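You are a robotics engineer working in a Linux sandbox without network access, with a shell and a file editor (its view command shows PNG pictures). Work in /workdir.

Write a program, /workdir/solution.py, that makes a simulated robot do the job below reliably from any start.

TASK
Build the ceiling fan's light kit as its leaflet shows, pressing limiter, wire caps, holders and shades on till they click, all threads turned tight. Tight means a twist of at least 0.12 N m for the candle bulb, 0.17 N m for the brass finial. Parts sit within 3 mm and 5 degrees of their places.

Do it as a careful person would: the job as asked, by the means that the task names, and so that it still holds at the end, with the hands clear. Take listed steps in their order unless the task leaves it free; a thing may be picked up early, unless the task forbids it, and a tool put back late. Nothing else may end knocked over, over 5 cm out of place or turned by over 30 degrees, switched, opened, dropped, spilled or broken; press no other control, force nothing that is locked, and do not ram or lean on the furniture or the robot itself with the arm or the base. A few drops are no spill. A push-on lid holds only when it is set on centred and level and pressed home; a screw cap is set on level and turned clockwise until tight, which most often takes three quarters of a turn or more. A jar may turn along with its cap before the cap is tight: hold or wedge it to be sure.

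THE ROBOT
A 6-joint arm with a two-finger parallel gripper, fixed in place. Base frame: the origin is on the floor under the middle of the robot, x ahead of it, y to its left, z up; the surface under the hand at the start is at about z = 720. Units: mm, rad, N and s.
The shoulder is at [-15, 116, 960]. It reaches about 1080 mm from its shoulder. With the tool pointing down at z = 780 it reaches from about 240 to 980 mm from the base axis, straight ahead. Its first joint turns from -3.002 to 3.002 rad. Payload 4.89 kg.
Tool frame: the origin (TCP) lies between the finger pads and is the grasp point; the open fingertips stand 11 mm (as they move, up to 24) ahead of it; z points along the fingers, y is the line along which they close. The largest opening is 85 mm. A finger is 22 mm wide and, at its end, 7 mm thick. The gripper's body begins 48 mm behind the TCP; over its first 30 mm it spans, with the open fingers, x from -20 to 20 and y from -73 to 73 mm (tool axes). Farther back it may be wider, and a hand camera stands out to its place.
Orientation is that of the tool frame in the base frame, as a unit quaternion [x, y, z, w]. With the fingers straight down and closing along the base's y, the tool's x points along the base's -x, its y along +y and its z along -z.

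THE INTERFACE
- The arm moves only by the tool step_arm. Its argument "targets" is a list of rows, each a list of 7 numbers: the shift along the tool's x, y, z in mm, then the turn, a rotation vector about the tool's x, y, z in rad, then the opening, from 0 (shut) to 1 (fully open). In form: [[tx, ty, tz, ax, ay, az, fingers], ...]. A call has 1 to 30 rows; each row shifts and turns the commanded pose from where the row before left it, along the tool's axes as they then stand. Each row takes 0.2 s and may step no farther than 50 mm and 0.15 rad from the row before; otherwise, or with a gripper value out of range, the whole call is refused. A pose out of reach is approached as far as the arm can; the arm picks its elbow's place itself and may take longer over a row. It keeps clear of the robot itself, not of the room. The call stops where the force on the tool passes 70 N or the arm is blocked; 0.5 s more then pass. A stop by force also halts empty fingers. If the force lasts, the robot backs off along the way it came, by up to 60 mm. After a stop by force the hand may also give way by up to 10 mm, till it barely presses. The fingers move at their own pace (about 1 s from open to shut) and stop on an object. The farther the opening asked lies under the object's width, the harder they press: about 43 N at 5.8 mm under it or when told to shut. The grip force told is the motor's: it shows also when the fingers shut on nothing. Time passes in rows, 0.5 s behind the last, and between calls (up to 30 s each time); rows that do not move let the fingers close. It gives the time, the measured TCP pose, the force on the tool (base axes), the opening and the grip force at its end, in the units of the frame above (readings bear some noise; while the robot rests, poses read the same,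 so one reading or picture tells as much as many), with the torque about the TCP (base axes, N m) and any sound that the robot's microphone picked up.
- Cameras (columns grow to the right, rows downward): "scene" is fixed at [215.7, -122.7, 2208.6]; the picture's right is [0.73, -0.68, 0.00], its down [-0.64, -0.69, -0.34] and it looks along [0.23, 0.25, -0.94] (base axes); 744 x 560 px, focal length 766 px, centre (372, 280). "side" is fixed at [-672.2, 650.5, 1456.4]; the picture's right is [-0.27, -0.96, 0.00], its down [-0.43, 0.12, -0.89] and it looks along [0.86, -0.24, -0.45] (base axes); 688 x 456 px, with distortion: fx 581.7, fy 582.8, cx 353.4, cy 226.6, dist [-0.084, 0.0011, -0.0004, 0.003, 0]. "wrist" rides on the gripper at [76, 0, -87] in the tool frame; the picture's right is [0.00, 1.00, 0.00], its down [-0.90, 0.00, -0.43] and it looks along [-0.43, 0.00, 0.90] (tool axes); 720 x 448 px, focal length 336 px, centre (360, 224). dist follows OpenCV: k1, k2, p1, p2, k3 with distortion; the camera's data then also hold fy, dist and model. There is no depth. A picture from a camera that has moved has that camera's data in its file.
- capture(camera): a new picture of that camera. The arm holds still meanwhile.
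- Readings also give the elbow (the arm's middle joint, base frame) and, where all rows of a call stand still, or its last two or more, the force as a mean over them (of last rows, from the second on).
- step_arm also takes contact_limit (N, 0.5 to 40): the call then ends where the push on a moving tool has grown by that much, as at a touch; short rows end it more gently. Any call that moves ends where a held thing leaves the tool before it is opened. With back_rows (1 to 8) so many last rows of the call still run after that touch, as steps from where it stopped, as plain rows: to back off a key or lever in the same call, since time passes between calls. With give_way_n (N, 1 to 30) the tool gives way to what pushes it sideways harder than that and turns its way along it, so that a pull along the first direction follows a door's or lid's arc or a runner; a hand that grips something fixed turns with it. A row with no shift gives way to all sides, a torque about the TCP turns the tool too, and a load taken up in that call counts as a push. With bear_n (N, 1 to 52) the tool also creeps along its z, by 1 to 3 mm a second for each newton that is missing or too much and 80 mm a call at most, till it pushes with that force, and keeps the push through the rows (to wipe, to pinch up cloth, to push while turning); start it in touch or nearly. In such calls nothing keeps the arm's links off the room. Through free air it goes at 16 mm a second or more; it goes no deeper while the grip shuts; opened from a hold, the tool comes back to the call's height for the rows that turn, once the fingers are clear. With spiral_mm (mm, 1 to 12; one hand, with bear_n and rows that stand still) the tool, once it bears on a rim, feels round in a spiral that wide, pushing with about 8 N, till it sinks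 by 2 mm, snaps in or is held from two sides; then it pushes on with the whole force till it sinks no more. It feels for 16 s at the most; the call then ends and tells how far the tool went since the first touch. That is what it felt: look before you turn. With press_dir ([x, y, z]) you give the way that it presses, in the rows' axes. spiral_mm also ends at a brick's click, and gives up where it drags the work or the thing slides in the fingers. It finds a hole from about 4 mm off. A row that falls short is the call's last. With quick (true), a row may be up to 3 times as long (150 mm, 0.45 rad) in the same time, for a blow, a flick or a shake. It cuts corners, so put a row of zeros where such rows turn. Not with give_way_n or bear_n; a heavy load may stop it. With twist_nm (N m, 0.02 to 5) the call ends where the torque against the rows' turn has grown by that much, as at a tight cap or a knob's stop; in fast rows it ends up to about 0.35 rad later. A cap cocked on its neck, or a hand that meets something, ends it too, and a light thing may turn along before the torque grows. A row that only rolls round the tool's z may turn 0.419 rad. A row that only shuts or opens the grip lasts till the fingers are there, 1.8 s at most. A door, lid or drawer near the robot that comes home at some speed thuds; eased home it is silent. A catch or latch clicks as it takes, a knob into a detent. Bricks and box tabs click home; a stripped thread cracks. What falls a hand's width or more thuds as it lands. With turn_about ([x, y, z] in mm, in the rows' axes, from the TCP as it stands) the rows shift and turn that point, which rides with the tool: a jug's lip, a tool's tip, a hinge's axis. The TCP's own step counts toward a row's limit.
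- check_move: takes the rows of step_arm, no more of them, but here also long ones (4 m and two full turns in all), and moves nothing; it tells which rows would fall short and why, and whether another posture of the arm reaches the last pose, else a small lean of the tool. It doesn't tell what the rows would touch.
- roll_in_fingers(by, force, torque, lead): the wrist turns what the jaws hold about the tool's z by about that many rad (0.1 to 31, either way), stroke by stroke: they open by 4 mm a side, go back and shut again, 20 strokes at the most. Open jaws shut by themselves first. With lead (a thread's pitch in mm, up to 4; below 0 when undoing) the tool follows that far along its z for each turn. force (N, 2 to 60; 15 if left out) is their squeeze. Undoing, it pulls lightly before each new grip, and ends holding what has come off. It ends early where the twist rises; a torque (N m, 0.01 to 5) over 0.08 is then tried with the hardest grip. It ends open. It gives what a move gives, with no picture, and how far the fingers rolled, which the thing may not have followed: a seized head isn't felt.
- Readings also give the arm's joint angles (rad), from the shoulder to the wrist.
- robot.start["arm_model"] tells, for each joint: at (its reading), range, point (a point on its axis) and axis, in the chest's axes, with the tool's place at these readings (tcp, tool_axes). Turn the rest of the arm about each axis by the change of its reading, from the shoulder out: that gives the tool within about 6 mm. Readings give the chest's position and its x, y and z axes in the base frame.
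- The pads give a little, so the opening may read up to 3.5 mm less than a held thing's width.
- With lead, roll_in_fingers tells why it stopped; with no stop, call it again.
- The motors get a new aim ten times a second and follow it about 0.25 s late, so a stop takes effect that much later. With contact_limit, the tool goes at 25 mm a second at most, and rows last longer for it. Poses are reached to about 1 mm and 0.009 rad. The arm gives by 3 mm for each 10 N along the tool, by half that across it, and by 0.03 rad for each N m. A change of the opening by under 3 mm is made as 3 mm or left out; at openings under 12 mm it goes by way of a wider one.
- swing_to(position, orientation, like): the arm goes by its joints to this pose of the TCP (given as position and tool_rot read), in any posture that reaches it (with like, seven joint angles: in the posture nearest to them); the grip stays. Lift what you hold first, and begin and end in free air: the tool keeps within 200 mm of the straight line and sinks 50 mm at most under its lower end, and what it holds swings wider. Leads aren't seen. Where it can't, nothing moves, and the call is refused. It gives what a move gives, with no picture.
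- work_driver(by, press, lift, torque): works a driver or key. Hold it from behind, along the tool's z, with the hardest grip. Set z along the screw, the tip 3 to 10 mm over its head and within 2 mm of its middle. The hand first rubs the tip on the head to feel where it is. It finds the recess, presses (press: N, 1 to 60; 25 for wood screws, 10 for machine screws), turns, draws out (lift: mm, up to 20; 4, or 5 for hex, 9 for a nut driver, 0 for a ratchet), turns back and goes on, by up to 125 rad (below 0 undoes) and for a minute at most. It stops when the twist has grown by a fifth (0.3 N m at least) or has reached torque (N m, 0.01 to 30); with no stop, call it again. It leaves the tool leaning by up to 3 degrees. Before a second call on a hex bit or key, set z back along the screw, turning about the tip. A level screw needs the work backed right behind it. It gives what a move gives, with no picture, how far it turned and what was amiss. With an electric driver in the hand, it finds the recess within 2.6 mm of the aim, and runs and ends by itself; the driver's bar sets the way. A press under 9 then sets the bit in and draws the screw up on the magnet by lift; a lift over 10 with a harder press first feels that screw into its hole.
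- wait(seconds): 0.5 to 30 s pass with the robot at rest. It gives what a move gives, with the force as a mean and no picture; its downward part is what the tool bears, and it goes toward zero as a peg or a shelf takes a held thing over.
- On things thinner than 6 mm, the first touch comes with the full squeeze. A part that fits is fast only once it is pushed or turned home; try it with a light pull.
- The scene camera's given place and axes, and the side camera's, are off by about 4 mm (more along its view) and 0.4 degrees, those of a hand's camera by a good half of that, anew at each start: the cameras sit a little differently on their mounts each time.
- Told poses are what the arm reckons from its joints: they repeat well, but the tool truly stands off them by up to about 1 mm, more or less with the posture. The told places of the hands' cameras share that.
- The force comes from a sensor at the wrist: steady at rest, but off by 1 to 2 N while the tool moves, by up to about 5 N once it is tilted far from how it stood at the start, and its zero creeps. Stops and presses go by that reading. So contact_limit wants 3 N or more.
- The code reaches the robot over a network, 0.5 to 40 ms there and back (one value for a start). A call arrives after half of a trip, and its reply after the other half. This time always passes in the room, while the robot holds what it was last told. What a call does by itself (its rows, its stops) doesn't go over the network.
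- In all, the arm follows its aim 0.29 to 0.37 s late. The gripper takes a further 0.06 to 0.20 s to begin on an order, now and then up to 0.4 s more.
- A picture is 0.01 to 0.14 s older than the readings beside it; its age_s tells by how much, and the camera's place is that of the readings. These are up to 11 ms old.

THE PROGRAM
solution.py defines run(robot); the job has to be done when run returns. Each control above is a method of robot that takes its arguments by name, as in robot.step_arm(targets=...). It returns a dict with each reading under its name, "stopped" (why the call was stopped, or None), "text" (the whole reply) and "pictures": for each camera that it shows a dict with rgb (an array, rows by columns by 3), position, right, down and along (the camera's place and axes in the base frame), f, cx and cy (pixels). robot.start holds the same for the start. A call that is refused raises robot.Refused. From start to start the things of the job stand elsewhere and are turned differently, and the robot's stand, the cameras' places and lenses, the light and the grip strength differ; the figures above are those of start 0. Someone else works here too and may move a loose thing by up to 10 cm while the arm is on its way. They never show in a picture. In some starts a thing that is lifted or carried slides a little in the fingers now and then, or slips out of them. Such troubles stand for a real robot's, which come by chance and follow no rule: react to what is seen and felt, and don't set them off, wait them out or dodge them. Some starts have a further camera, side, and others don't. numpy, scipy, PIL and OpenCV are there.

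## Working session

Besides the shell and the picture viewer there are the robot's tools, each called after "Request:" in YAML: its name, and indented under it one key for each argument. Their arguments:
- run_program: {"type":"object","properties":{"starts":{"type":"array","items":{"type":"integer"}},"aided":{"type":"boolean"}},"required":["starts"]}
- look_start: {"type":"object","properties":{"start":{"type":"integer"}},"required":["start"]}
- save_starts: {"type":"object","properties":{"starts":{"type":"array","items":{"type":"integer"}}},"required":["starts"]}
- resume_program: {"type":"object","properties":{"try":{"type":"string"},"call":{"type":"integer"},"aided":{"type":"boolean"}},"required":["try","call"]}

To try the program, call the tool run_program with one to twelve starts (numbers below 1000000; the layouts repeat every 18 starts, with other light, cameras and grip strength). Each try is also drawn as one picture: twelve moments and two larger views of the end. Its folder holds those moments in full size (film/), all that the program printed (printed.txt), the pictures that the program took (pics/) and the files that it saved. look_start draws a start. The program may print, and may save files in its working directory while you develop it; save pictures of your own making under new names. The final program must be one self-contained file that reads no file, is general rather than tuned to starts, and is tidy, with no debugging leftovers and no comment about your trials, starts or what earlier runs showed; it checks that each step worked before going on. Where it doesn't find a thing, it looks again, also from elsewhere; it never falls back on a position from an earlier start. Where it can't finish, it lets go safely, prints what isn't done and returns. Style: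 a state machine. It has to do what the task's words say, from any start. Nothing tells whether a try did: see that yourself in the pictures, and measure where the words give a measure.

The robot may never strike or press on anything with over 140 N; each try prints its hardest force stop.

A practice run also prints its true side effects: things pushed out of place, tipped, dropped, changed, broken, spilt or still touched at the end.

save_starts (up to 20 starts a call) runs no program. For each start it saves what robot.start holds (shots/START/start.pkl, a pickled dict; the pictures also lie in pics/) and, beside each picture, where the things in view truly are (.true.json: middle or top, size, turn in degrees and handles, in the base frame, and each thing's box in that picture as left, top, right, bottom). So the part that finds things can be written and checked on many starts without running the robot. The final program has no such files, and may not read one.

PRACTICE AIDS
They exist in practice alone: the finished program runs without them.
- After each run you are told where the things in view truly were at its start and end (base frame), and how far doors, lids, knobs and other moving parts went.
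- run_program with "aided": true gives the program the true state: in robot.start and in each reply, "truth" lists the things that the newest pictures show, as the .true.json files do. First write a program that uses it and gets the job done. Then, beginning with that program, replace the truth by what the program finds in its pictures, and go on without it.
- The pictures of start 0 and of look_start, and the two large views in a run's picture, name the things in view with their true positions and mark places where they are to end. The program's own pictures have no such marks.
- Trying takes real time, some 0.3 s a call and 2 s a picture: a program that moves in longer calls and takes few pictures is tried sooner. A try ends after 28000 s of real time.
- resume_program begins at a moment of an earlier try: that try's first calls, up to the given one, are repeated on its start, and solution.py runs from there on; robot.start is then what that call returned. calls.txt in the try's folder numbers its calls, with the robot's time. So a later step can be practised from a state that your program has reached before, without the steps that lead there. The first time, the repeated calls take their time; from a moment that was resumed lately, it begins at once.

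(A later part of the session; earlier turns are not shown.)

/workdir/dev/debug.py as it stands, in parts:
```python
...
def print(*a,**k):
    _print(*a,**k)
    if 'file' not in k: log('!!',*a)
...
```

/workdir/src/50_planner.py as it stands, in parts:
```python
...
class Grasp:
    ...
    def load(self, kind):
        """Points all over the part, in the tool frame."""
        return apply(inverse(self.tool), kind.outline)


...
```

```bash
cd /workdir; cat dev/lg.sh; cat dev/slip.py; cat dev/debug.py; ls runs | tail -20; df -h /workdir | tail -1
```

```text
#!/bin/bash
# compact log: lg.sh run [from] [to]
cat /workdir/runs/$1*/log.txt | sed -n "${2:-1},${3:-9999}p" | grep -vE "CHOOSE|contact_limit" | sed -E 's/ real [0-9]+s//; s/origin moved \(tool axes\) //; s/scores \[ *([0-9]+)[ 0-9]*\]/s\1/; s/ +/ /g; s/\[ /[/g; s/ \]/]/g; s/step_arm //; s/truth-est/te/; s/-0\.([] ])/0\1/g; s/^\[[0-9]+s (c[0-9]+ p[0-9]+)\]/\1/; s/expected middle/exp/' | cut -c1-${W:-170}
LIMIT=9000; MAXSET=99
TN['limiter']='wattage limiter'
_follow=Arm.follow
def _slip_follow(arm,poses,rest=0,**o):
    j=CUR['job']; poses=list(poses)
    rng=CUR.setdefault('rng',np.random.default_rng(int(arm.robot.start['pictures']['wrist']['rgb'].sum())))
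    if j and j.world.held and j.world.held.kind in DROPS and len(poses)>3 and o.get('contact_limit')!=4 and getattr(j.seat,'drops',0)<PER_SEAT and rng.random()<CHANCE:
        j.seat.drops=getattr(j.seat,'drops',0)+1; k=rng.integers(1,len(poses)-1); real=arm.robot
        class R:
            n=0
            def check_move(s,**kw): return real.check_move(**kw)
            def step_arm(s,targets,**kw):
                for row in targets:
                    if k<=s.n<k+3: row[6]=min((j.grasp.width+5)/85,1)
                    s.n+=1
                return real.step_arm(targets=targets,**kw)
        P=poses[k]@inverse(j.grasp.tool); log('   DROP',j.world.held.kind.name,'foot',P[:3,3]-UP*720,'from seat',round(norm((P[:3,3]-apply(j.world.fitter.place,j.seat.place))[:2])))
        arm.robot=R()
        try: return _follow(arm,poses,rest+9,**o)
        finally: arm.robot=real
    return _follow(arm,poses,rest,**o)
Arm.follow=_slip_follow
_sv=Job.survey
def _survey(j):
    r=_sv(j); j.seats=[s for s in j.seats if s.kind in KEEP]; return r
Job.survey=_survey
wrap(Job,'fell_on_seat',after=lambda j,r,b,*a:r and log('   FELL ON SEAT',j.seat.part.place[2,3],norm(j.seat.slant)/DEG))
wrap(Job,'choose',after=lambda j,r,b:r.__name__=='fetch' and (j.grasp.tight or j.part.floor) and log('   TIGHT',j.grasp.push,j.part.floor))

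def _skip(j):
    log('GIVE UP (skipping)',j.seat.kind.name)
    if j.world.held: j.goal='aside'; j.park()
    j.seat.done=True; j.seat.setbacks=0; return j.choose
_skip.__name__='give_up'; Job.give_up=_skip


# ======== dev only
import pickle,time as _time,os
np.set_printoptions(precision=1,suppress=True,linewidth=200)
LOG=open('log.txt','w'); _T0=_time.time(); CUR={'n':0,'job':None,'calls':0}
def log(*a):
    j=CUR['job']; print(f"[{j.arm.reading.get('time',0):.0f}s c{CUR['calls']} p{CUR['n']}]" if j else '',*a,file=LOG,flush=True)
def d6(c): return np.array2string(np.r_[c[:3],c[3:]/DEG])
def snapshot(j):
    th=lambda t:dict(kind=t.kind.name,place=t.place,rest=t.rest,parts=[th(p) for p in t.parts],seen=t.seen_from,lost=t.lost,lead=t.lead,floor=t.floor)
    w=j.world
    return dict(table=(w.table.pose,w.table.half),things=[th(t) for t in w.things],held=w.held and th(w.held),grasp=j.grasp and (j.grasp.tool,j.grasp.width),cal=dict(vars(j.calibration),told_mounts=[j.calibration.told_mount]),
                seats=[(s.kind.name,s.place,s.part is not None,s.done,s.fixed) for s in j.seats],upset=[k.name for k in w.upset],aim=j.arm.aim,width=j.arm.width,taken=getattr(j,'taken',None) and j.taken.tool)
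def restore(j,d):
    KN={k.name:k for k in SEARCH_ORDER}
    def th(t):
        k=KN[t['kind']]; r=next((r for r in list(k.rests+k.falls)+[IN_RACK] if np.allclose(r,t['rest'])),t['rest'])
        return Thing(k,t['place'],r,[th(p) for p in t['parts']],t.get('floor',0),t['seen'],t.get('lead',0),t['lost'])
    w=j.world; w.table.pose,w.table.half=d['table']; w.things=[th(t) for t in d['things']]; vars(j.calibration).update(d['cal']); w.held=d['held'] and th(d['held']); w.upset={KN[n] for n in d.get('upset',[])}; j.grasp=j.taken=d['grasp'] and Grasp(*d['grasp'])
    j.seats=[Seat(KN[n],p,fixed=x[0] if x else f,done=f) for n,p,h,f,*x in d['seats']]
    for s,(n,p,h,f,*x) in zip(j.seats,d['seats']):
        if h: s.part=next(q for q in w.fitter.parts if q.kind is s.kind and norm(q.place[:2,3]-p[:2])<1)
class Spy:
    def __init__(s,r): s.r=r; s.start=r.start; s.Refused=r.Refused
    def __getattr__(s,name):
        def call(**k):
            r=getattr(s.r,name)(**k); CUR['calls']+=1
            if name=='check_move':
                if r.get('would fall short'): log('   SHORT',r['would fall short'][-200:])
                return r
            if name!='capture': CUR['move']=CUR['calls']; CUR.setdefault('tw',[]).append(r['wrist_torque'][2])
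            if name!='capture' and (r.get('stopped') or 'heard' in r['text'] or 'out of reach' in r['text'] or 'leant' in r['text'] or name=='roll_in_fingers' or 'bear_n' in k):
                extra=[l for l in r['text'].split('\n') if not l.startswith(('time','position','tool_rot','force','wrist_torque','opening','grip_force','joint angles','elbow','chest','joints allow','truth','mean force'))]
                log('  ',name,{a:b for a,b in k.items() if a not in('targets','press_dir')},r['position'],'F',r['force'],'o',r['opening'],' | '.join(extra).replace("the commanded pose now lies on the row's line, as far along as the tool got",'')[:260])
            if name=='capture': CUR['pic']=r['pictures']['wrist']; CUR['truth']=r.get('truth')
            return r
        return call
def wrap(cls,name,after=None,before=None):
    f=getattr(cls,name)
    def g(self,*a,**k):
        b=before(self,*a,**k) if before else None
        r=f(self,*a,**k)
        if after: after(self,r,b,*a,**k)
        return r
    g.__name__=name; setattr(cls,name,g)
LIMIT,MAXSET=9999,99
class DevStop(BaseException): pass
def _state(name):
    def before(j):
        log(name.upper(),j.seat.kind.name,f'real {_time.time()-_T0:.0f}s')
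        if _time.time()-_T0>LIMIT or j.seat.setbacks>MAXSET: log('DEV STOP'); raise DevStop
        if name=='choose': pickle.dump(snapshot(j),open(f"state_{CUR['move']}.pkl",'wb'))
    wrap(Job,name,before=before)
for _n in 'survey search choose fetch carry park insert turn_over snap level screw check recover give_up inspect'.split(): _state(_n)
wrap(Job,'choose',after=lambda j,r,b:r.__name__=='fetch' and log('   plan',j.part.kind.name,j.part.middle,j.goal,'tilt',round(angle_between(j.part.rest[:3,2],UP)/DEG),'w',round(j.grasp.width),'lean',round(angle_between((j.part.pose@j.grasp.tool)[:3,2],-UP)/DEG)))
def _pic(j,view,b):
    os.makedirs('d',exist_ok=True); CUR['n']+=1; p=dict(CUR['pic']); p['rgb']=cv2.imencode('.png',p['rgb'])[1]
    pickle.dump(dict(pic=p,tool=j.arm.pose,opening=j.arm.opening,truth=CUR['truth'],state=snapshot(j),before=b),open(f"d/{CUR['n']:03d}.pkl",'wb'))
wrap(Operator,'picture',after=_pic,before=lambda j:j.grasp and j.grasp.tool)
_fit=fit_pose; FITS=[]
def fit_pose(*a,**k):
    f=_fit(*a,**k); FITS.append(f); return f
TN={'finial':'brass finial','fitter':'fan light fitter','cover':'hub cover','holder':'shade holder','bulb':'candle bulb','shade':'glass shade','wire cap':'wire cap'}
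def vs_truth(kind,pose,R=np.eye(3)):
    m=apply(pose,kind.middle); c=[t for t in CUR.get('truth') or [] if t['name']==TN.get(kind.name)]
    if not c: return ''
    t=min(c,key=lambda t:norm(t['centre']-m)); return f"truth-est {(t['centre']-m)@R} tilt {t['tilt']}/{angle_between(pose[:3,2],UP)/DEG:.0f}"
def _mg(j,r,old,view):
    t=view.tool; a,b=inverse(old),inverse(j.grasp.tool)
    log('   in hand: origin moved (tool axes)',d6(difference(a,b)),'still %.2f slid %.2f'%(FITS[0].score,max(f.score for f in FITS[1:])),FITS[0].count,'SLID' if j.taken is j.grasp else '',vs_truth(j.world.held.kind,t@b,t[:3,:3]))
wrap(Operator,'measure_grasp',before=lambda j,v:(FITS.clear(),j.grasp.tool)[1],after=_mg)
def _rv(w,r,old,view,wanted=None):
    if wanted in old: log('   saw',wanted.kind.name,'LOST' if wanted.lost else d6(difference(old[wanted][0],wanted.place)),getattr(wanted,'_s',''),vs_truth(wanted.kind,wanted.pose))
    for t in w.things:
        if t not in old: log('   NEW',t.kind.name,t.middle)
        elif t is not wanted and (t.lost!=old[t][2] or norm(t.middle-old[t][1])>6): log('   other',t.kind.name,'LOST' if t.lost else 'moved',old[t][1],t.middle,getattr(t,'_s',''))
wrap(World,'review',before=lambda w,v,wanted=None:{t:(t.place,t.middle,t.lost) for t in w.things},after=_rv)
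def _ms(w,r,b,guesses,*a,**k):
    f=max(FITS,key=lambda f:f.score); guesses[0]._s=f'score {f.score:.2f} n{f.count}'
wrap(World,'measure',before=lambda *a,**k:FITS.clear(),after=_ms)
wrap(Operator,'feel',after=lambda j,r,b,*a,**k:log('   feel short',round(r,1),'F',j.arm.reading['force']))
wrap(Operator,'ease_off',before=lambda j:j.arm.reading['force'][2]>8 and CUR.get('lv') and log('   pushed',j.arm.pose[:3,3],j.arm.reading['force']))
wrap(Job,'level',before=lambda j:CUR.update(lv=1),after=lambda j,r,b:CUR.update(lv=0))
_ti=Operator.tighten
def _tighten(j,thread):
    CUR['tw']=[]; r=_ti(j,thread); log('   twists',CUR['tw'],r); return r
Operator.tighten=_tighten
_leave=Operator.leave
def _lv(j,step):
    if j.world.held and j.world.held is not CUR.get('ref') and BIAS:
        CUR['ref']=j.world.held; g=j.grasp; j.arm.follow([],rest=1); v=j.picture(); j.grasp=g; v.hand=v.hand[:11]; t=v.tool; k=j.world.held.kind
        f=_fit([v],placed(k.pieces,inverse(g.tool)),t,(3,1,3,.02,.06,.05),placed(finger_model(j.arm.opening-2.5),t),along=t[:3,:3]); m=apply(inverse(g.tool),k.middle)
        log('   BIAS at grip: middle',apply(inverse(t)@f.pose,m)-m,'turn',difference(np.eye(4),inverse(t)@f.pose)[3:]/DEG,'expected middle',m,'opening',j.arm.opening,round(f.score,2))
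    if not j.world.held: CUR['ref']=None
    _leave(j,step)
Operator.leave=_lv; BIAS=False
_rt=Operator.run_through
def _run_through(j,poses,rest=1):
    try: _rt(j,poses,rest)
    except Setback:
        log('   residual',d6(difference(j.arm.pose,poses[-1])),'goal',poses[-1][:3,3],np.round(solve_arm([poses[-1]])[0][0],2).tolist(),j.arm.reading['text'].replace('\n',' | ')[:900]); raise
Operator.run_through=_run_through
_fp=Job.find_part
wrap(Operator,'look_at_fitter',after=lambda j,r,b:CUR.update(nf=len(FITS)))
def _find(j):
    s=j.seat
    try: return _fp(j)
    finally:
        n=max(len(FITS)-CUR.get('nf',0),1); f=max(FITS[-n:],key=lambda f:f.score); p=inverse(j.world.fitter.place)@f.pose
        log('   part off home',p[:3,3]-s.place-UP*s.kind.mount.home,'tilt',round(angle_between(p[:3,2],UP)/DEG,1),n,round(float(f.score),2),f.count,vs_truth(s.kind,f.pose))
Job.find_part=_find
_print=print
def print(*a,**k):
    _print(*a,**k)
    if 'file' not in k: log('!!',*a)
RESUME=None
def run(robot):
    start=robot.start
    if RESUME and start['time']>1:
        d=pickle.loads(RESUME); j=Job.__new__(Job); j.robot=Spy(robot); j.arm=Arm(j.robot); j.calibration=Calibration(); j.world=World(Table.__new__(Table)); j.grasp=j.dropped=None
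        j.seat=Seat(FITTER,np.zeros(3)); j.part=j.goal=j.seat_pose=None; j.clicks=j.jams=0; restore(j,d); j.arm.aim=d['aim']; j.survey=j.choose; CUR['calls']=CUR['move']=RESUME_CALL
    else: j=Job(Spy(robot))
    CUR['job']=j
    try: j.run()
    except DevStop: _print('dev stop')
    log('END real',round(_time.time()-_T0))
050_start41
051_start41
052_start41
053_start46
054_start1
054_start2
054_start3
054_start4
054_start5
054_start6
054_start7
054_start8
055_start1
055_start10
055_start11
055_start12
055_start13
055_start5
055_start6
055_start9
/dev/vda        252G  7.6G   74G  10% /
```

```bash
cd /workdir; grep -n "GIVE UP\|DROP" runs/055_start5/log.txt | cut -c1-150; n=$(grep -n "GIVE UP" runs/055_start5/log.txt | head -1 | cut -d: -f1); W=150 dev/lg.sh 055_start5 $((n-130)) $n | head -100
```

```text
9:[96s c58 p17]    DROP limiter foot [779.1 -35.6  25.4] from seat 402
43:[183s c115 p26]    DROP holder foot [657.5 305.1 124.4] from seat 0
264:[706s c461 p96] GIVE UP (skipping) holder
274:[750s c483 p101]    DROP holder foot [527.6   9.9  70.4] from seat 378
512:[1721s c883 p159]    DROP shade foot [320.  328.8  73.2] from seat 356
585:[1888s c981 p175] GIVE UP (skipping) shade
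653:[2065s c1095 p192]    DROP shade foot [408.1 402.9 198.2] from seat 155
c252 p54 part off home [-0.2 0.5 15.7] tilt 18.4 102 0.66 253 
c252 p54 LEVEL holder
c255 p55 saw fitter [-0.3 0.3 0.3 0.1 0.3 -0.2] score 0.55 n993 
c255 p55 part off home [-0.4 0.5 15.1] tilt 18.0 102 0.77 262 
c259 p56 saw fitter [0.6 -0.2 0 -0.2 -0.3 0.1] score 0.51 n850 
c261 p56 feel short 7.3 F [0.2, 0.7, 1.0]
c267 p57 saw fitter [0.9 0.7 0 0.2 0.2 1.2] score 0.55 n1006 
c267 p57 part off home [0.5 -0.5 14.5] tilt 17.4 102 0.73 259 
c267 p57 LEVEL holder
c270 p58 saw fitter [0 -0.1 -0.1 0.1 -0.1 0.1] score 0.47 n809 
c270 p58 part off home [0 -0.1 13.8] tilt 17.0 102 0.69 246 
c274 p59 saw fitter [0. 0. 0. 0. 0. 0.] score 0.47 n809 
c276 p59 feel short 8.0 F [-0.1, 0.9, 0.3]
c282 p60 saw fitter [1.1 -0.1 -0.1 0 0 -1.2] score 0.53 n800 
c282 p60 part off home [0 0.8 14.7] tilt 18.5 102 0.86 246 
c282 p60 LEVEL holder
c285 p61 saw fitter [0.1 0 0.3 0. 0. -0.1] score 0.51 n1040 
c285 p61 part off home [-0.1 0.5 14.3] tilt 16.9 102 0.86 234 
c289 p62 saw fitter [-0.3 -0.2 -0.5 -0.2 0.1 0.] score 0.46 n634 
c291 p62 feel short 8.8 F [-0.5, 0.3, 0.5]
c297 p63 saw fitter [0.2 0.4 0.1 0.1 -0.1 -0.4] score 0.53 n1047 
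c297 p63 part off home [0.5 -0.2 14.2] tilt 15.4 102 0.7 272 
c297 p63 LEVEL holder
c300 p64 saw fitter [0.6 -0.2 0.4 0. -0.2 0] score 0.49 n699 
c300 p64 part off home [0.7 0.1 13.7] tilt 15.7 102 0.68 253 
c304 p65 saw fitter [-0.1 0.2 -0.1 -0.1 0.1 0] score 0.50 n708 
c306 p65 feel short 7.5 F [0.6, 0.6, 1.1]
c312 p66 saw fitter [-1.9 -1.6 0 0. 0.1 -0.9] score 0.49 n647 
c312 p66 part off home [0.8 0. 15.2] tilt 15.4 102 0.71 261 
c312 p66 LEVEL holder
c314 p67 saw fitter [-0.1 0.3 0 0.1 0.1 -0.1] score 0.50 n751 
c314 p67 part off home [0.8 0. 15.3] tilt 15.4 102 0.72 257 
c318 p68 saw fitter [0 -0.1 -0.2 -0.2 -0.2 0.] score 0.44 n491 
c320 p68 feel short -0.1 F [0.1, 0.9, 0.8]
c326 p69 saw fitter [0.3 0.2 0.3 0.1 0.2 0.2] score 0.50 n757 
c326 p69 part off home [-0.6 -0.3 14.5] tilt 18.0 102 0.73 256 
c326 p69 LEVEL holder
c329 p70 saw fitter [0.2 0. -0.2 0.1 -0.1 -0.1] score 0.50 n855 
c329 p70 part off home [-0.4 -0.3 14.7] tilt 18.3 102 0.76 246 
c333 p71 saw fitter [-0.5 -0.4 -0.1 0 0.1 0.1] score 0.43 n348 
c335 p71 feel short 7.7 F [-0.1, 0.8, 0.7]
c341 p72 saw fitter [1. 1. 0.1 0.1 0. 1.8] score 0.50 n847 
c341 p72 part off home [0.8 0.3 15.1] tilt 16.6 102 0.71 253 
c341 p72 LEVEL holder
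c344 p73 saw fitter [0.3 0 0.2 0. -0.1 0.] score 0.50 n828 
c344 p73 part off home [0.7 0.4 14.4] tilt 16.6 102 0.73 256 
c348 p74 saw fitter [-0.2 -0.2 -0.5 -0.2 -0.1 0.] score 0.46 n461 
c350 p74 feel short 0.4 F [-0.1, 0.6, 1.3]
c356 p75 saw fitter [-0.1 0.3 0.3 0.1 0.2 0.] score 0.52 n824 
c356 p75 part off home [-0.8 -0.3 14.8] tilt 16.7 102 0.75 262 
c356 p75 LEVEL holder
c359 p76 saw fitter [-0.1 0 -0.2 0 0.1 -0.1] score 0.52 n1044 
c359 p76 part off home [-0.6 0. 14.7] tilt 16.6 102 0.76 261 
c363 p77 saw fitter [-0.7 -0.7 -0.2 -0.3 0.2 0.2] score 0.45 n475 
c365 p77 feel short 8.8 F [-0.6, 0.2, 0.7]
c366 p77 pushed [643.6 275.1 846.2] [-3.3, -1.6, 13.7]
c371 p78 saw fitter [1.5 1.1 0.3 0.3 -0.3 1.1] score 0.52 n1028 
c371 p78 part off home [-0.6 0.2 14.6] tilt 18.1 102 0.76 267 
c371 p78 LEVEL holder
c373 p79 saw fitter [0. -0.1 -0.2 -0.1 -0.1 0.] score 0.53 n1065 
c373 p79 part off home [-0.6 0.3 14.3] tilt 17.8 102 0.76 263 
c377 p80 saw fitter [-0.9 -0.6 -0.2 -0.3 0.3 0.3] score 0.47 n514 
c379 p80 feel short 9.0 F [0.0, 0.6, 0.6]
c385 p81 saw fitter [1.2 0.9 0.4 0.5 -0.5 -0.4] score 0.54 n1067 
c385 p81 part off home [0.4 0.2 14.2] tilt 10.0 102 0.73 268 
c385 p81 LEVEL holder
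c388 p82 saw fitter [0 -0.3 0.3 -0.1 0.2 0.1] score 0.51 n817 
c388 p82 part off home [0 0.1 14.4] tilt 10.3 102 0.75 259 
c392 p83 saw fitter [-0.4 -0.4 -0.4 -0.2 0 0.1] score 0.47 n413 
c394 p83 feel short 0.1 F [0.4, 0.5, 0.8]
c400 p84 saw fitter [0.8 0.5 0.4 0.2 0 0.1] score 0.51 n827 
c400 p84 part off home [-0.7 0 14.3] tilt 18.0 102 0.74 253 
c400 p84 LEVEL holder
c403 p85 saw fitter [-0.2 -0.1 0.1 0. 0 0.] score 0.50 n978 
c403 p85 part off home [-0.7 0 14.2] tilt 18.3 102 0.75 255 
c407 p86 saw fitter [-1.1 -0.4 -0.4 -0.2 0.3 0.2] score 0.44 n435 
c409 p86 feel short 8.2 F [0.3, 0.2, 1.5]
c415 p87 saw fitter [2.1 1.1 0. 0.2 -0.3 0.7] score 0.54 n1000 
c415 p87 part off home [0.7 0.5 14.5] tilt 17.9 102 0.75 256 
c415 p87 LEVEL holder
c418 p88 saw fitter [-0.2 -0.2 0.1 -0.1 0.2 0.1] score 0.50 n872 
c418 p88 part off home [0.5 0.5 14.6] tilt 17.9 102 0.7 258 
c422 p89 saw fitter [-0.3 -0.1 -0.2 -0.1 -0.1 0.] score 0.45 n539 
c424 p89 feel short 8.7 F [0.0, 0.6, 1.5]
c430 p90 saw fitter [0.6 0.3 0.4 0.2 -0.1 0.1] score 0.51 n888 
c430 p90 part off home [-0.8 0.3 14.4] tilt 17.8 102 0.79 262 
c430 p90 LEVEL holder
c433 p91 saw fitter [0.2 0 -0.1 0 0 0.] score 0.54 n1082 
c433 p91 part off home [-0.8 0.3 14.3] tilt 18.0 102 0.75 263 
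c437 p92 saw fitter [-1. -0.3 -0.2 -0.2 0.2 0.2] score 0.47 n541 
c439 p92 feel short 8.5 F [-0.2, 0.4, 0.4]
c440 p92 pushed [638.7 283.8 843.3] [-2.6, -4.8, 8.1]
c445 p93 saw fitter [3.3 1.3 -0.4 0.2 -0.5 1.8] score 0.34 n1099 
c445 p93 part off home [1.4 0.4 16.4] tilt 16.6 102 0.5 267 
c445 p93 LEVEL holder
c447 p94 saw fitter [0.1 0.1 0.7 0.1 0.6 1.2] score 0.53 n1046 
c447 p94 part off home [-0.2 0.7 15.4] tilt 18.0 102 0.78 263 
c451 p95 saw fitter [0.2 -0.3 -0.1 -0.3 -0.2 0.1] score 0.53 n959 
c453 p95 feel short 7.4 F [-0.1, -0.3, 1.2]
c454 p95 pushed [630.5 304.2 843.7] [-5.3, -2.3, 9.4]
```

```bash
cd /workdir; W=150 dev/lg.sh 055_start5 36 75 | grep -v "saw fitter" | head -50; echo ------; grep -n "GIVE UP\|DROP" runs/055_start9/log.txt | cut -c1-150; n=$(grep -n "GIVE UP" runs/055_start9/log.txt | head -1 | cut -d: -f1); W=150 dev/lg.sh 055_start9 $((n-260)) $n | grep -v "saw fitter" | grep "part off\|!!\|SNAP\|DROP\|FELL\|pushed" | cut -c1-90 | awk 'NR<14 || NR%5==0'
```

```text
c98 p23 FETCH holder
c101 p24 saw holder [-0.2 0.1 0.2 0.2 -0.4 -2.1] score 0.70 n214 
c105 p25 saw holder [0.2 0.4 -0.1 -0.3 0. 2.5] score 0.72 n362 
c108 p25 feel short -0.0 F [0.1, 0.1, 1.0]
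c111 p25 CARRY holder
c114 p25 in hand: [-0.2 0 0.4 0. 0.3 0] still 0.64 slid 0.65 430 
c115 p26 DROP holder foot [657.5 305.1 124.4] from seat 0
c117 p26 !! holder: the part slipped out of the fingers
c117 p26 RECOVER holder
c119 p26 SEARCH holder
c123 p27 FELL ON SEAT 80.32675561889562 16.626726751318124
c123 p27 LEVEL holder
c126 p28 part off home [0.7 0 14.4] tilt 18.2 102 0.67 249 
c132 p29 feel short 7.6 F [1.6, 1.3, 1.0]
c133 p29 pushed [686.3 312.2 847.] [3.9, 2.9, 13.1]
c138 p30 part off home [0.7 0 14.3] tilt 18.2 102 0.67 257 
c138 p30 LEVEL holder
c140 p31 part off home [0.6 0.1 13.9] tilt 18.1 102 0.66 250 
c146 p32 feel short 7.6 F [1.1, 0.7, 0.2]
c147 p32 pushed [685.4 311.8 847.] [2.9, 2.5, 12.0]
c152 p33 part off home [0.7 0 14.] tilt 18.1 102 0.66 258 
c152 p33 LEVEL holder
c154 p34 part off home [0.7 0. 13.8] tilt 18.0 102 0.65 250 
c160 p35 feel short 7.5 F [2.5, 1.6, -0.6]
------
11:[99s c65 p19]    DROP limiter foot [690.2 498.8 157.3] from seat 245
162:[579s c371 p68]    DROP holder foot [629.9 162.9 115.1] from seat 0
345:[999s c663 p128] GIVE UP (skipping) holder
354:[1020s c675 p130]    DROP holder foot [ 935.6 -156.    87.9] from seat 615
402:[1221s c783 p149]    DROP bulb foot [125.7 587.9  69. ] from seat 686
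446:[1416s c860 p159]    DROP bulb foot [809.1 217.7 219.8] from seat 249
500:[1676s c955 p173]    DROP bulb foot [912.7 -36.9  70.3] from seat 364
616:[2158s c1166 p204]    DROP shade foot [415.6 368.8 121.3] from seat 231
691:[2323s c1269 p224]    DROP shade foot [603.5 165.8 125.8] from seat 2
735:[2399s c1312 p234] GIVE UP (skipping) shade
753:[2460s c1345 p239]    DROP shade foot [367.7 409.7  16.9] from seat 188
c286 p55 part off home [0 0.1 0.4] tilt 0.8 2 0.71 43 
c318 p60 part off home [-0.1 0 0.8] tilt 0.1 6 0.78 261 
c353 p65 part off home [0.2 0 0.8] tilt 0.1 6 0.75 261 
c371 p68 DROP holder foot [629.9 162.9 115.1] from seat 0
c374 p68 !! holder: the part slipped out of the fingers
c394 p74 FELL ON SEAT 78.16261345081682 8.79707567107899
c397 p75 part off home [-0.3 -0.6 13.4] tilt 8.6 102 0.69 269 
c409 p77 part off home [0.8 0.2 13.4] tilt 16.7 102 0.74 268 
c412 p78 part off home [0.5 0.6 13.5] tilt 16.8 102 0.7 262 
c424 p80 part off home [-0.1 -0.3 13.9] tilt 8.3 102 0.76 265 
c427 p81 part off home [-0.3 -0.5 14.4] tilt 7.8 102 0.7 271 
c439 p83 part off home [0.6 -0.3 12.8] tilt 17.5 102 0.71 269 
c442 p84 part off home [0.5 0.1 13.8] tilt 17.9 102 0.72 259 
c457 p87 part off home [-0.3 -1. 13.8] tilt 14.6 102 0.65 260 
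c499 p95 part off home [-0.7 0.7 13.8] tilt 17.2 102 0.75 249 
c532 p102 part off home [-0.3 0.5 13.9] tilt 18.0 102 0.76 262 
c574 p110 part off home [0.1 0.2 13.8] tilt 10.0 102 0.74 267 
c607 p117 part off home [0.2 0.1 13.5] tilt 11.5 102 0.67 259 
c644 p124 pushed [619. 133.6 847.1] [0.0, -6.2, 16.5]
```

```bash
cd /workdir; W=170 dev/lg.sh 055_start5 505 590 | grep -v "saw fitter" | head -70
```

```text
c870 p157 feel short 1.4 F [-0.1, 0.1, 0.4]
c873 p157 plan shade [321.2 329.6 768.5] seat tilt 0 w 6 lean 24
c873 p157 FETCH shade
c875 p158 saw shade [-1.1 -0.1 -0.4 0.1 0.1 0] score 0.79 n295 
c879 p159 saw shade [0.2 -0.6 0 0. 0 1.2] score 0.78 n380 
c882 p159 feel short 1.1 F [-0.4, 0.0, 0.3]
c883 p159 DROP shade foot [320. 328.8 73.2] from seat 356
c885 p159 !! shade: the part slipped out of the fingers
c885 p159 RECOVER shade
c885 p159 SEARCH shade
c888 p160 other shade moved [364.9 348.4 768.5] [337.6 339. 768.7] score 0.78 n380
c888 p160 plan shade [337.6 339. 768.7] seat tilt 0 w 6 lean 24
c888 p160 FETCH shade
c891 p161 saw shade [0.1 -0.4 -0.4 -0.1 0.1 0.] score 0.78 n293 
c895 p162 saw shade [0.3 0. -0.2 -0.1 0 -2.] score 0.79 n383 
c898 p162 feel short 0.2 F [-0.4, -0.7, 0.4]
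c901 p162 CARRY shade
c905 p162 in hand: [-0.1 0.3 0.3 -0.4 -0.2 -0.3] still 0.69 slid 0.69 379 
c907 p163 INSERT shade
c908 p163 in hand: [0. 0.1 0.1 0 0.1 -0.1] still 0.68 slid 0.68 379 
c912 p164 feel short 52.7 F [-0.5, 0.4, -2.6]
c912 p164 !! shade: it does not go into its seat
c912 p164 RECOVER shade
c914 p164 CARRY shade
c916 p164 in hand: [-0.5 -0.1 -0.1 0. -0.4 0.1] still 0.72 slid 0.72 357 
c918 p165 INSERT shade
c919 p165 in hand: [0. 0. 0. 0 0. 0.] still 0.71 slid 0.71 358 
c923 p166 feel short 31.5 F [-1.2, 0.3, -1.4]
c923 p166 !! shade: it does not go into its seat
c923 p166 RECOVER shade
c925 p166 CARRY shade
c927 p166 in hand: [1.3 0 -0.1 0. 0.7 0.1] still 0.69 slid 0.69 379 
c929 p167 INSERT shade
c930 p167 in hand: [0.1 0. -0.1 0 0. 0] still 0.66 slid 0.66 380 
c934 p168 feel short 53.6 F [0.3, 0.4, -1.2]
c934 p168 !! shade: it does not go into its seat
c934 p168 RECOVER shade
c936 p168 CARRY shade
c936 p168 PARK shade
c939 p168 in hand: [-0.1 -0.1 -0.2 0. 0 0.] still 0.63 slid 0.63 379 
c943 p169 feel short 1.7 F [-0.7, 0.3, -0.1]
c946 p169 plan shade [321.2 329.6 768.5] seat tilt 0 w 6 lean 24
c946 p169 FETCH shade
c948 p170 saw shade [-0.5 0. -0.4 0. -0.1 -3.5] score 0.75 n355 
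c952 p171 saw shade [0.2 -0.2 -0.2 0.1 0 -0.6] score 0.72 n381 
c955 p171 feel short 0.7 F [-0.9, 0.6, 0.4]
c958 p171 CARRY shade
c961 p171 in hand: [-0.9 0.6 0.6 -0.5 0 0.9] still 0.69 slid 0.68 370 
c963 p172 INSERT shade
c964 p172 in hand: [0.1 -0.1 -0.2 0. 0.1 0] still 0.68 slid 0.68 371 
c968 p173 feel short 53.6 F [0.1, 0.2, -0.4]
c968 p173 !! shade: it does not go into its seat
c968 p173 RECOVER shade
c970 p173 CARRY shade
c972 p173 in hand: [0 0.1 0.1 0 -0.1 0.2] still 0.69 slid 0.69 372 
c974 p174 INSERT shade
c975 p174 in hand: [0.1 -0.1 0 0. 0.1 -0.3] still 0.68 slid 0.67 371 
c979 p175 feel short 53.6 F [1.4, -0.2, 0.5]
c979 p175 !! shade: it does not go into its seat
c979 p175 RECOVER shade
c981 p175 GIVE UP (skipping) shade
c981 p175 PARK shade
c986 p175 in hand: [0.1 -0.1 -0.3 0. 0. -0.1] still 0.67 slid 0.68 373 
c990 p176 feel short 1.7 F [-0.3, 0.2, 0.2]
```

```bash
cd /workdir; for r in 055_start10 055_start11; do echo == $r; grep -n "GIVE UP\|DROP\|!!" runs/$r/log.txt | cut -c1-110 | grep -v "holder\|limiter"; done
```

```text
== 055_start10
271:[910s c513 p108]    DROP bulb foot [714.4 130.9 116.5] from seat 1
277:[920s c519 p109] !! bulb: it does not go into its seat
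287:[933s c530 p111] !! bulb: it does not go into its seat
298:[948s c541 p113] !! bulb: it does not go into its seat
329:[1022s c584 p120] !! bulb: it does not go into its seat
340:[1040s c597 p122] !! bulb: it does not go into its seat
379:[1215s c662 p133]    DROP bulb foot [865.9  16.3 187.6] from seat 345
382:[1224s c665 p133] !! bulb: the part slipped out of the fingers
414:[1411s c726 p141] !! bulb: it does not sit at its place
504:[1775s c894 p164] !! bulb: it does not go into its seat
515:[1793s c907 p166] !! bulb: it does not go into its seat
529:[1816s c924 p168] !! bulb: it does not go into its seat
545:[1853s c949 p171]    DROP bulb foot [799.6  26.9 222.2] from seat 319
548:[1865s c953 p171] !! bulb: the part slipped out of the fingers
585:[2041s c1011 p179] !! bulb: it does not sit at its place
631:[2164s c1089 p191] !! shade: the fingers did not close on the shade
716:[2363s c1229 p214] !! The light kit is built.
== 055_start11
572:[1396s c738 p189]    DROP bulb foot [613.7 676.   47.3] from seat 363
573:[1400s c740 p189] !! bulb: the part slipped out of the fingers
659:[1823s c902 p209]    DROP bulb foot [962.8  -0.9  95.4] from seat 557
661:[1828s c904 p209] !! bulb: the part slipped out of the fingers
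709:[2042s c988 p221] !! bulb: it does not sit at its place
729:[2101s c1022 p226]    DROP shade foot [409.1 333.5  73.6] from seat 293
730:[2105s c1024 p226] !! shade: the part slipped out of the fingers
772:[2209s c1088 p237]    DROP shade foot [550.3 402.9 195. ] from seat 83
775:[2217s c1091 p237] !! shade: the part slipped out of the fingers
813:[2316s c1152 p247]    DROP shade foot [279.7 651.   18. ] from seat 619
814:[2320s c1154 p247] !! shade: the part slipped out of the fingers
827:[2341s c1168 p250] !! shade: the fingers did not close on the shade
861:[2427s c1225 p259]    DROP shade foot [547.5 596.9 122.4] from seat 394
862:[2432s c1227 p259] !! shade: the part slipped out of the fingers
917:[2587s c1321 p274] !! The light kit is built.
```

```bash
cd /workdir; W=190 dev/lg.sh 055_start10 266 420 | grep -v "saw fitter\|RECOVER\|CARRY\|INSERT" | head -90
```

```text
c503 p107 saw bulb [0.1 -0.1 -0.1 0. 0. 0.] score 0.80 n140 
c506 p107 feel short 0.4 F [-1.6, -0.1, -0.3]
c512 p107 in hand: [0.3 0.2 0.3 -0.1 0.1 0.3] still 0.57 slid 0.62 141 
c513 p108 DROP bulb foot [714.4 130.9 116.5] from seat 1
c516 p108 in hand: [0. 0. 0. 0. 0. 0.] still 0.16 slid 0.15 125 
c519 p109 feel short 23.3 F [-0.5, -2.2, 0.4]
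c519 p109 !! bulb: it does not go into its seat
c523 p109 in hand: [0. 0. 0. 0. 0. 0.] still 0.14 slid 0.16 123 
c527 p110 in hand: [0. 0. 0. 0. 0. 0.] still 0.15 slid 0.17 126 
c530 p111 feel short 23.5 F [1.6, -0.2, 0.8]
c530 p111 !! bulb: it does not go into its seat
c534 p111 in hand: [0. 0. 0. 0. 0. 0.] still 0.09 slid 0.15 124 
c538 p112 in hand: [0. 0. 0. 0. 0. 0.] still 0.14 slid 0.18 121 
c538 p113 other holder LOST [804.7 50.9 750.1] [804.7 50.9 750.1] score 0.19 n163
c541 p113 feel short 23.9 F [1.9, -0.6, -0.3]
c541 p113 !! bulb: it does not go into its seat
c543 p113 PARK bulb
c548 p113 in hand: [0. 0. 0. 0. 0. 0.] still 0.13 slid 0.15 123 
c548 p114 other holder moved [804.7 50.9 750.1] [869.9 -22.5 750.3] score 0.19 n163
c551 p114 feel short 0.6 F [-1.1, -2.3, 3.4]
c554 p114 plan bulb [873.7 111.1 738.3] seat tilt 95 w 34 lean 44
c554 p114 FETCH bulb
c556 p115 saw bulb LOST score 0.33 n81 
c556 p115 other holder moved [869.9 -22.5 750.3] [869.5 99.8 750.3] score 0.05 n78
c556 p115 SEARCH bulb
c559 p116 other holder moved [869.5 99.8 750.3] [804.7 52.6 750.3] score 0.24 n123
c559 p116 other bulb moved [873.7 111.1 738.3] [866. 93.7 738.4] score 0.33 n81
c559 p116 plan bulb [866. 93.7 738.4] seat tilt 95 w 34 lean 44
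c559 p116 FETCH bulb
c562 p117 saw bulb [0.7 -0.2 0.2 0. 0. -0.8] score 0.69 n82 
c566 p118 saw bulb [-0.1 0.5 -0.7 0 0. 0.6] score 0.80 n138 
c569 p118 feel short 0.5 F [-0.5, -1.4, 0.3]
c575 p118 in hand: [0. 0. 0. 0. 0. 0.] still 0.31 slid 0.39 118 SLID 
c579 p119 in hand: [0. 0. 0. 0. 0. 0.] still 0.29 slid 0.40 118 SLID 
c582 p120 feel short 11.0 F [2.8, 0.7, -0.7]
c583 p120 {'bear_n': 11} [728.8, 120.8, 870.9] F [-1.2, -0.3, 10.7] o 32.3 
c584 p120 !! bulb: it does not go into its seat
c588 p120 in hand: [0. 0. 0. 0. 0. 0.] still 0.23 slid 0.39 118 SLID 
c592 p121 in hand: [0. 0. 0. 0. 0. 0.] still 0.23 slid 0.44 118 SLID 
c595 p122 feel short 11.8 F [-2.7, -0.1, -0.7]
c596 p122 {'bear_n': 11} [730.9, 123.8, 871.1] F [-3.9, 0.8, 11.0] o 32.3 
c597 p122 !! bulb: it does not go into its seat
c601 p122 in hand: [0. 0. 0. 0. 0. 0.] still 0.24 slid 0.43 117 SLID 
c605 p123 in hand: [3.1 -0.3 3.2 0.3 0 -0.5] still 0.23 slid 0.50 117 SLID 
c607 p124 in hand: [0.2 0. 0.2 0 0.1 0.1] still 0.53 slid 0.53 130 
c610 p125 feel short 6.5 F [-2.6, -0.3, -0.3]
c613 p125 SCREW bulb
c616 p126 other holder LOST [804.8 53. 748.8] [804.8 53. 748.8] score 0.33 n111
c616 p126 part off home [0.3 0 7.2] tilt 0.4 4 0.85 96 
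c622 p127 feel short 0.1 F [-1.3, -0.7, 0.2]
c623 p127 roll_in_fingers {'by': 12.566370614359172, 'force': 15, 'torque': 0.08, 'lead': 2.5} [723.8, 137.3, 865.8] F [-1.5, -0.7, -0.2] o 48.3 fingers rolled: 12.566 | strokes: 5
c624 p127 roll_in_fingers {'by': 12.566370614359172, 'force': 15, 'torque': 0.08, 'lead': 2.5} [722.6, 137.9, 864.6] F [-1.0, -1.3, 0.0] o 48.3 fingers rolled: 5.655 | strokes: 4 | stopped: 
c627 p127 {'bear_n': 15} [722.8, 137.9, 864.8] F [-4.8, -1.1, 15.3] o 33.4 
c632 p127 twists [0.02, 0.02, 0.01, 0.16, 0.19, 0.2, 0.2, 0.18] True
c635 p127 CHECK bulb
c639 p128 part off home [0. -0.3 -0.3] tilt 0.4 4 0.71 68 
c639 p128 SEARCH bulb
c645 p130 plan bulb [922.7 -171.3 738.7] seat tilt 95 w 34 lean 26
c645 p130 FETCH bulb
c650 p131 saw bulb [-0.8 -51.9 -0.2 0. 0. -5.6] score 0.13 n130 
c650 p131 plan bulb [922.1 -223.2 738.5] seat tilt 95 w 34 lean 26
c650 p131 FETCH bulb
c653 p132 saw bulb [-0.3 -0.9 -0.2 0. 0 -0.1] score 0.76 n135 
c656 p133 saw bulb [0.2 -0.2 -0.1 0 0. 0.1] score 0.75 n146 
c659 p133 feel short 0.0 F [-1.6, -0.1, -0.1]
c662 p133 DROP bulb foot [865.9 16.3 187.6] from seat 345
c664 p133 {} [595.6, 226.5, 978.5] F [-1.0, 0.8, 0.4] o 0.0 heard: thud, thud
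c665 p133 residual [-0.7 0.1 -0.7 0.1 -0.1 0.1] goal [595.6 226.9 970.4] [-0.26, 0.34, 2.3, 3.06, 0.41, -1.12] time: 1224.5 | position: [596.3, 226.8, 971.1] | tool_rot: [-0.445, 0.696, 0.30
c665 p133 !! bulb: the part slipped out of the fingers
c665 p133 SEARCH bulb
c668 p134 other bulb moved [596.9 228.1 738.3] [876.9 -20.6 738.3] score 0.75 n146
c668 p134 plan bulb [851.9 -278.4 738.4] seat tilt 95 w 34 lean 26
c668 p134 FETCH bulb
c671 p135 saw bulb [0 -0.4 0.6 0.1 -0.1 -0.3] score 0.75 n134 
c674 p136 saw bulb [0.1 0.3 -0.2 0 0. 0.] score 0.74 n149 
c677 p136 feel short -0.2 F [-0.9, -1.0, 0.5]
c684 p136 in hand: [0.1 0.3 0.2 -0.1 0.1 0.2] still 0.53 slid 0.53 141 
c688 p137 in hand: [0.2 -0.1 0. 0 0. -0.1] still 0.50 slid 0.50 143 
c691 p138 feel short 7.1 F [-1.7, 0.7, 0.4]
c694 p138 SCREW bulb
c698 p139 part off home [0. -0.2 7.9] tilt 0.1 4 0.8 94 
c704 p140 feel short -0.5 F [-0.6, -1.0, 0.0]
c705 p140 roll_in_fingers {'by': 12.566370614359172, 'force': 15, 'torque': 0.08, 'lead': 2.5} [601.8, 239.7, 865.7] F [-1.2, -0.4, 0.2] o 47.5 fingers rolled: 12.566 | strokes: 6
c706 p140 roll_in_fingers {'by': 12.566370614359172, 'force': 15, 'torque': 0.08, 'lead': 2.5} [601.9, 239.3, 864.2] F [-1.1, -0.5, 0.1] o 47.5 fingers rolled: 5.253 | strokes: 5 | stopped: 
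c709 p140 {'bear_n': 15} [602.0, 239.3, 864.3] F [-4.3, -1.2, 13.8] o 32.3 
c718 p140 twists [0.03, 0.05, 0.03, 0.15, 0.15, 0.15, 0.17, 0.19, 0.17, 0.23, 0.26, 0.07] True
c721 p140 CHECK bulb
c726 p141 part off home [0.4 0.1 3.6] tilt 2.0 4 0.7 73 
c726 p141 !! bulb: it does not sit at its place
c726 p141 SCREW bulb
```

```bash
cd /workdir; grep -h "!!" runs/04[5689]_start*/log.txt | sed -E 's/^\[[^]]*\] !! //' | sort | uniq -c | sort -rn; W=150 dev/lg.sh 055_start10 408 432 | grep -v "RECOVER\|CARRY\|INSERT"; W=150 dev/lg.sh 055_start10 580 600 | grep "part off\|twists\|saw fitter"; W=150 dev/lg.sh 055_start11 703 722 | grep "part off\|twists\|saw fitter"
```

```text
     24 The light kit is built.
      8 bulb: the arm did not get where it was sent
      6 bulb: no free path was found
      6 bulb: it is not to be seen on its seat
      4 wire cap: the part slipped out of the fingers
      4 bulb: it is not tight
      3 limiter: it does not go into its seat
      3 finial: the part slipped out of the fingers
      2 wire cap: it is not to be seen
      2 shade: the way to the seat is not as planned
      2 shade: the part slipped out of the fingers
      2 shade: it is not to be seen
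      2 bulb: the fitter is not where it was
      2 bulb: it does not sit at its place
      1 shade: the fingers did not close on the shade
      1 limiter: it does not sit at its place
      1 holder: the fitter is not where it was
      1 Not done: finial, holder, holder, holder, holder, bulb, bulb, bulb, bulb, shade, shade, shade, shade
      1 Not done: bulb, bulb, shade, shade, shade, shade
c706 p140 roll_in_fingers {'by': 12.566370614359172, 'force': 15, 'torque': 0.08, 'lead': 2.5} [601.9, 239.3, 864.2] F [-1.1, -0.5, 0.1] o 47.5 finger
c709 p140 {'bear_n': 15} [602.0, 239.3, 864.3] F [-4.3, -1.2, 13.8] o 32.3 
c718 p140 twists [0.03, 0.05, 0.03, 0.15, 0.15, 0.15, 0.17, 0.19, 0.17, 0.23, 0.26, 0.07] True
c721 p140 CHECK bulb
c726 p141 saw fitter [0. 0 0.6 -0.1 -0.4 -0.4] score 0.52 n491 
c726 p141 part off home [0.4 0.1 3.6] tilt 2.0 4 0.7 73 
c726 p141 !! bulb: it does not sit at its place
c726 p141 SCREW bulb
c730 p142 saw fitter [0.2 -1.1 -1.4 -0.5 0 0.2] score 0.55 n916 
c730 p142 part off home [0. -0.2 2.8] tilt 0.4 4 0.77 94 
c733 p143 saw fitter [0. 0.3 0.3 0.1 0. 0.] score 0.56 n789 
c736 p143 feel short 0.4 F [-1.2, 0.2, 0.2]
c737 p143 roll_in_fingers {'by': 12.566370614359172, 'force': 15, 'torque': 0.08, 'lead': 2.5} [601.7, 240.0, 864.4] F [-1.3, -0.4, 0.4] o 47.5 finger
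c740 p143 {'bear_n': 15} [601.6, 240.1, 864.2] F [-4.2, -1.2, 14.3] o 32.3 
c743 p143 twists [0.03, 0.03, 0.03, 0.26, 0.25, 0.04] True
c746 p143 CHECK bulb
c750 p144 saw fitter [-0.2 0.3 0.7 0. -0.1 0] score 0.54 n939 
c750 p144 part off home [0. -0.2 0.9] tilt 1.0 4 0.74 72 
c750 p144 plan bulb [818.5 174.2 739.5] handy tilt 95 w 11 lean 0
c750 p144 FETCH bulb
c753 p145 saw bulb [0.2 1.1 -0.8 0 0. 0.3] score 0.72 n79 
c757 p146 saw bulb [0.4 -0.3 0.1 0 0.1 -0.3] score 0.80 n158 
c1003 p178 twists [0.04, 0.03, 0.07, 0.22, 0.22, 0.21] True
c1011 p179 saw fitter [-0.4 -0.5 0.5 0. 0.2 0.] score 0.55 n991 
c1011 p179 part off home [0.4 0.2 7.6] tilt 2.9 4 0.8 58 
c1014 p180 saw fitter [0.5 0.2 -0.9 -0.1 -0.1 -0.1] score 0.52 n1067 
c1014 p180 part off home [0.2 -0.1 2.9] tilt 1.0 4 0.65 95 
c1017 p181 saw fitter [0.6 0 0.2 0.1 -0.3 0.1] score 0.58 n774 
c1027 p181 twists [0.03, 0.03, 0.02, 0.26, 0.25, 0.08] True
c1034 p182 saw fitter [0. -0.7 0.2 -0.2 0. 0] score 0.56 n979 
c1034 p182 part off home [0.2 -0.1 0.7] tilt 0.8 4 0.71 70 
c981 p220 twists [0.01, 0.03, 0.03, 0.16, 0.17, 0.17, 0.2, 0.19, 0.03] True
c988 p221 saw fitter [-0.1 -0.4 0.3 -0.1 -0.1 0.1] score 0.57 n739 
c988 p221 part off home [0.1 0 3.8] tilt 0.5 4 0.89 53 
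c991 p222 saw fitter [1.8 0.2 -0.6 0.1 -0.8 -0.1] score 0.54 n799 
c991 p222 part off home [-0.2 0 1.8] tilt 0.9 4 0.65 95 
c994 p223 saw fitter [-0.5 0.2 0.1 0. 0.4 -0.1] score 0.59 n597 
c1004 p223 twists [-0.02, -0.02, -0.04, 0.21, 0.23, 0.21] True
c1011 p224 saw fitter [-1.1 -0.5 0.3 -0.2 0.1 0.1] score 0.53 n730 
c1011 p224 part off home [-0.1 -0.1 -0.2] tilt 0.9 4 0.62 72 
```

```bash
cd /workdir; W=150 dev/lg.sh 055_start10 624 642; W=150 dev/lg.sh 055_start11 820 836;  grep -n "did not close" runs/049_start47/log.txt; sed -n '1086,1091p' runs/055_start10/calls.txt | cut -c1-300
```

```text
c1077 p189 part off home [0 0.4 1.3] tilt 0.3 6 0.74 340 
c1077 p189 plan shade [576.7 391.6 768.5] seat tilt 0 w 6 lean 24
c1077 p189 FETCH shade
c1080 p190 saw shade [0.4 0.3 -0.1 0.2 0.1 -0.2] score 0.73 n291 
c1084 p191 saw shade [-0.5 -0.6 -0.2 -0.1 -0.1 2.9] score 0.69 n377 
c1087 p191 feel short 0.2 F [-2.4, -0.4, -0.4]
c1089 p191 !! shade: the fingers did not close on the shade
c1089 p191 RECOVER shade
c1091 p191 plan shade [576.5 391.2 768.2] seat tilt 0 w 6 lean 24
c1091 p191 FETCH shade
c1094 p192 saw shade [0.7 0.8 0.1 0.2 0.2 -0.1] score 0.77 n290 
c1098 p193 saw shade [-0.6 -0.7 -0.3 0 -0.1 2.4] score 0.76 n372 
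c1101 p193 feel short 0.2 F [-1.4, -0.6, -0.9]
c1104 p193 CARRY shade
c1107 p193 in hand: [-0.4 0.7 1.3 -0.3 0. -0.4] still 0.65 slid 0.65 348 
c1107 p194 saw fitter [0.3 0.4 1. -0.1 0 -0.1] score 0.52 n529 
c1109 p194 INSERT shade
c1157 p248 plan shade [286.9 656.2 769.5] seat tilt 0 w 6 lean 24
c1157 p248 FETCH shade
c1160 p249 saw shade [-0.1 0.2 -1. 0.1 0.3 -4.1] score 0.68 n406 
c1160 p249 other holder LOST [125.4 696. 731.] [125.4 696. 731.] score 0.32 n110
c1163 p250 saw shade [0.1 -0.3 -0.1 -0.1 0 -4.2] score 0.69 n379 
c1163 p250 other holder moved [125.4 696. 731.] [125.6 695.8 730.9] score 0.32 n110
c1166 p250 feel short 0.6 F [0.2, 0.9, 2.7]
c1168 p250 !! shade: the fingers did not close on the shade
c1168 p250 RECOVER shade
c1170 p250 plan shade [287.1 656.1 768.5] seat tilt 0 w 6 lean 24
c1170 p250 FETCH shade
c1173 p251 saw shade [-0.4 -0.1 -0.2 -0.2 0. 5.3] score 0.70 n411 
c1176 p252 saw shade [0. 0 -0.3 0. 0.1 4.3] score 0.65 n375 
c1179 p252 feel short 0.5 F [-2.0, -3.0, 0.7]
c1182 p252 CARRY shade
c1185 p252 in hand: [-0.7 1.4 0.3 -1. -0.1 -0.5] still 0.40 slid 0.64 362 
586:[2184s c1085 p190] !! shade: the fingers did not close on the shade
1086 2158.7 s check_move
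1087 2161.9 s step_arm
1088 2163.2 s step_arm
1089 2164.5 s step_arm
1090 2164.6 s check_move
1091 2166.8 s step_arm
```

```bash
cd /workdir; cat > dev/t60.py <<'E'
import pickle,glob,collections,numpy as np
R=collections.defaultdict(list)
for r in sorted(glob.glob('runs/04[89]_start*')+glob.glob('runs/055_start*')):
    last=None
    for f in sorted(glob.glob(r+'/d/*.pkl')):
        d=pickle.load(open(f,'rb')); h=d['state']['held']
        if h and last is None: R[h['kind'],round(d['state']['grasp'][1])].append(d['opening'])
        last=h
for k,v in R.items(): print(k,len(v),np.percentile(v,[0,5,25,50,75,95,100]).round(1))
E
python3 dev/t60.py; grep -n "def grip" -A16 src/10_frames.py
```

```text
('limiter', 24) 35 [23.9 23.9 23.9 24.  24.1 24.2 24.2]
('wire cap', 14) 52 [11.5 12.  12.5 12.9 14.8 14.9 14.9]
('cover', 24) 17 [23.  23.1 23.5 23.8 23.9 24.  24.1]
('finial', 24) 16 [23.9 23.9 24.2 24.7 24.8 24.9 25. ]
('holder', 58) 96 [56.2 56.4 57.1 58.  58.1 58.5 58.5]
('bulb', 34) 118 [31.9 32.  32.3 33.  34.3 34.8 35. ]
('bulb', 11) 19 [11.  11.2 11.2 11.5 11.6 11.7 11.8]
('shade', 6) 93 [2.3 3.1 4.3 5.  5.5 5.7 6.1]
('limiter', 18) 5 [17.9 17.9 17.9 18.1 18.2 20.2 20.7]
('finial', 34) 3 [34.7 34.7 34.8 34.8 35.  35.2 35.2]
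('wire cap', 22) 5 [22.  22.  22.2 22.4 22.4 22.5 22.5]
('shade', 49) 1 [49. 49. 49. 49. 49. 49. 49.]
219:    def grip(self, width):
220-        self.width = float(np.clip(width, 0, FULL_OPENING))
221-        self.follow([self.aim])
```

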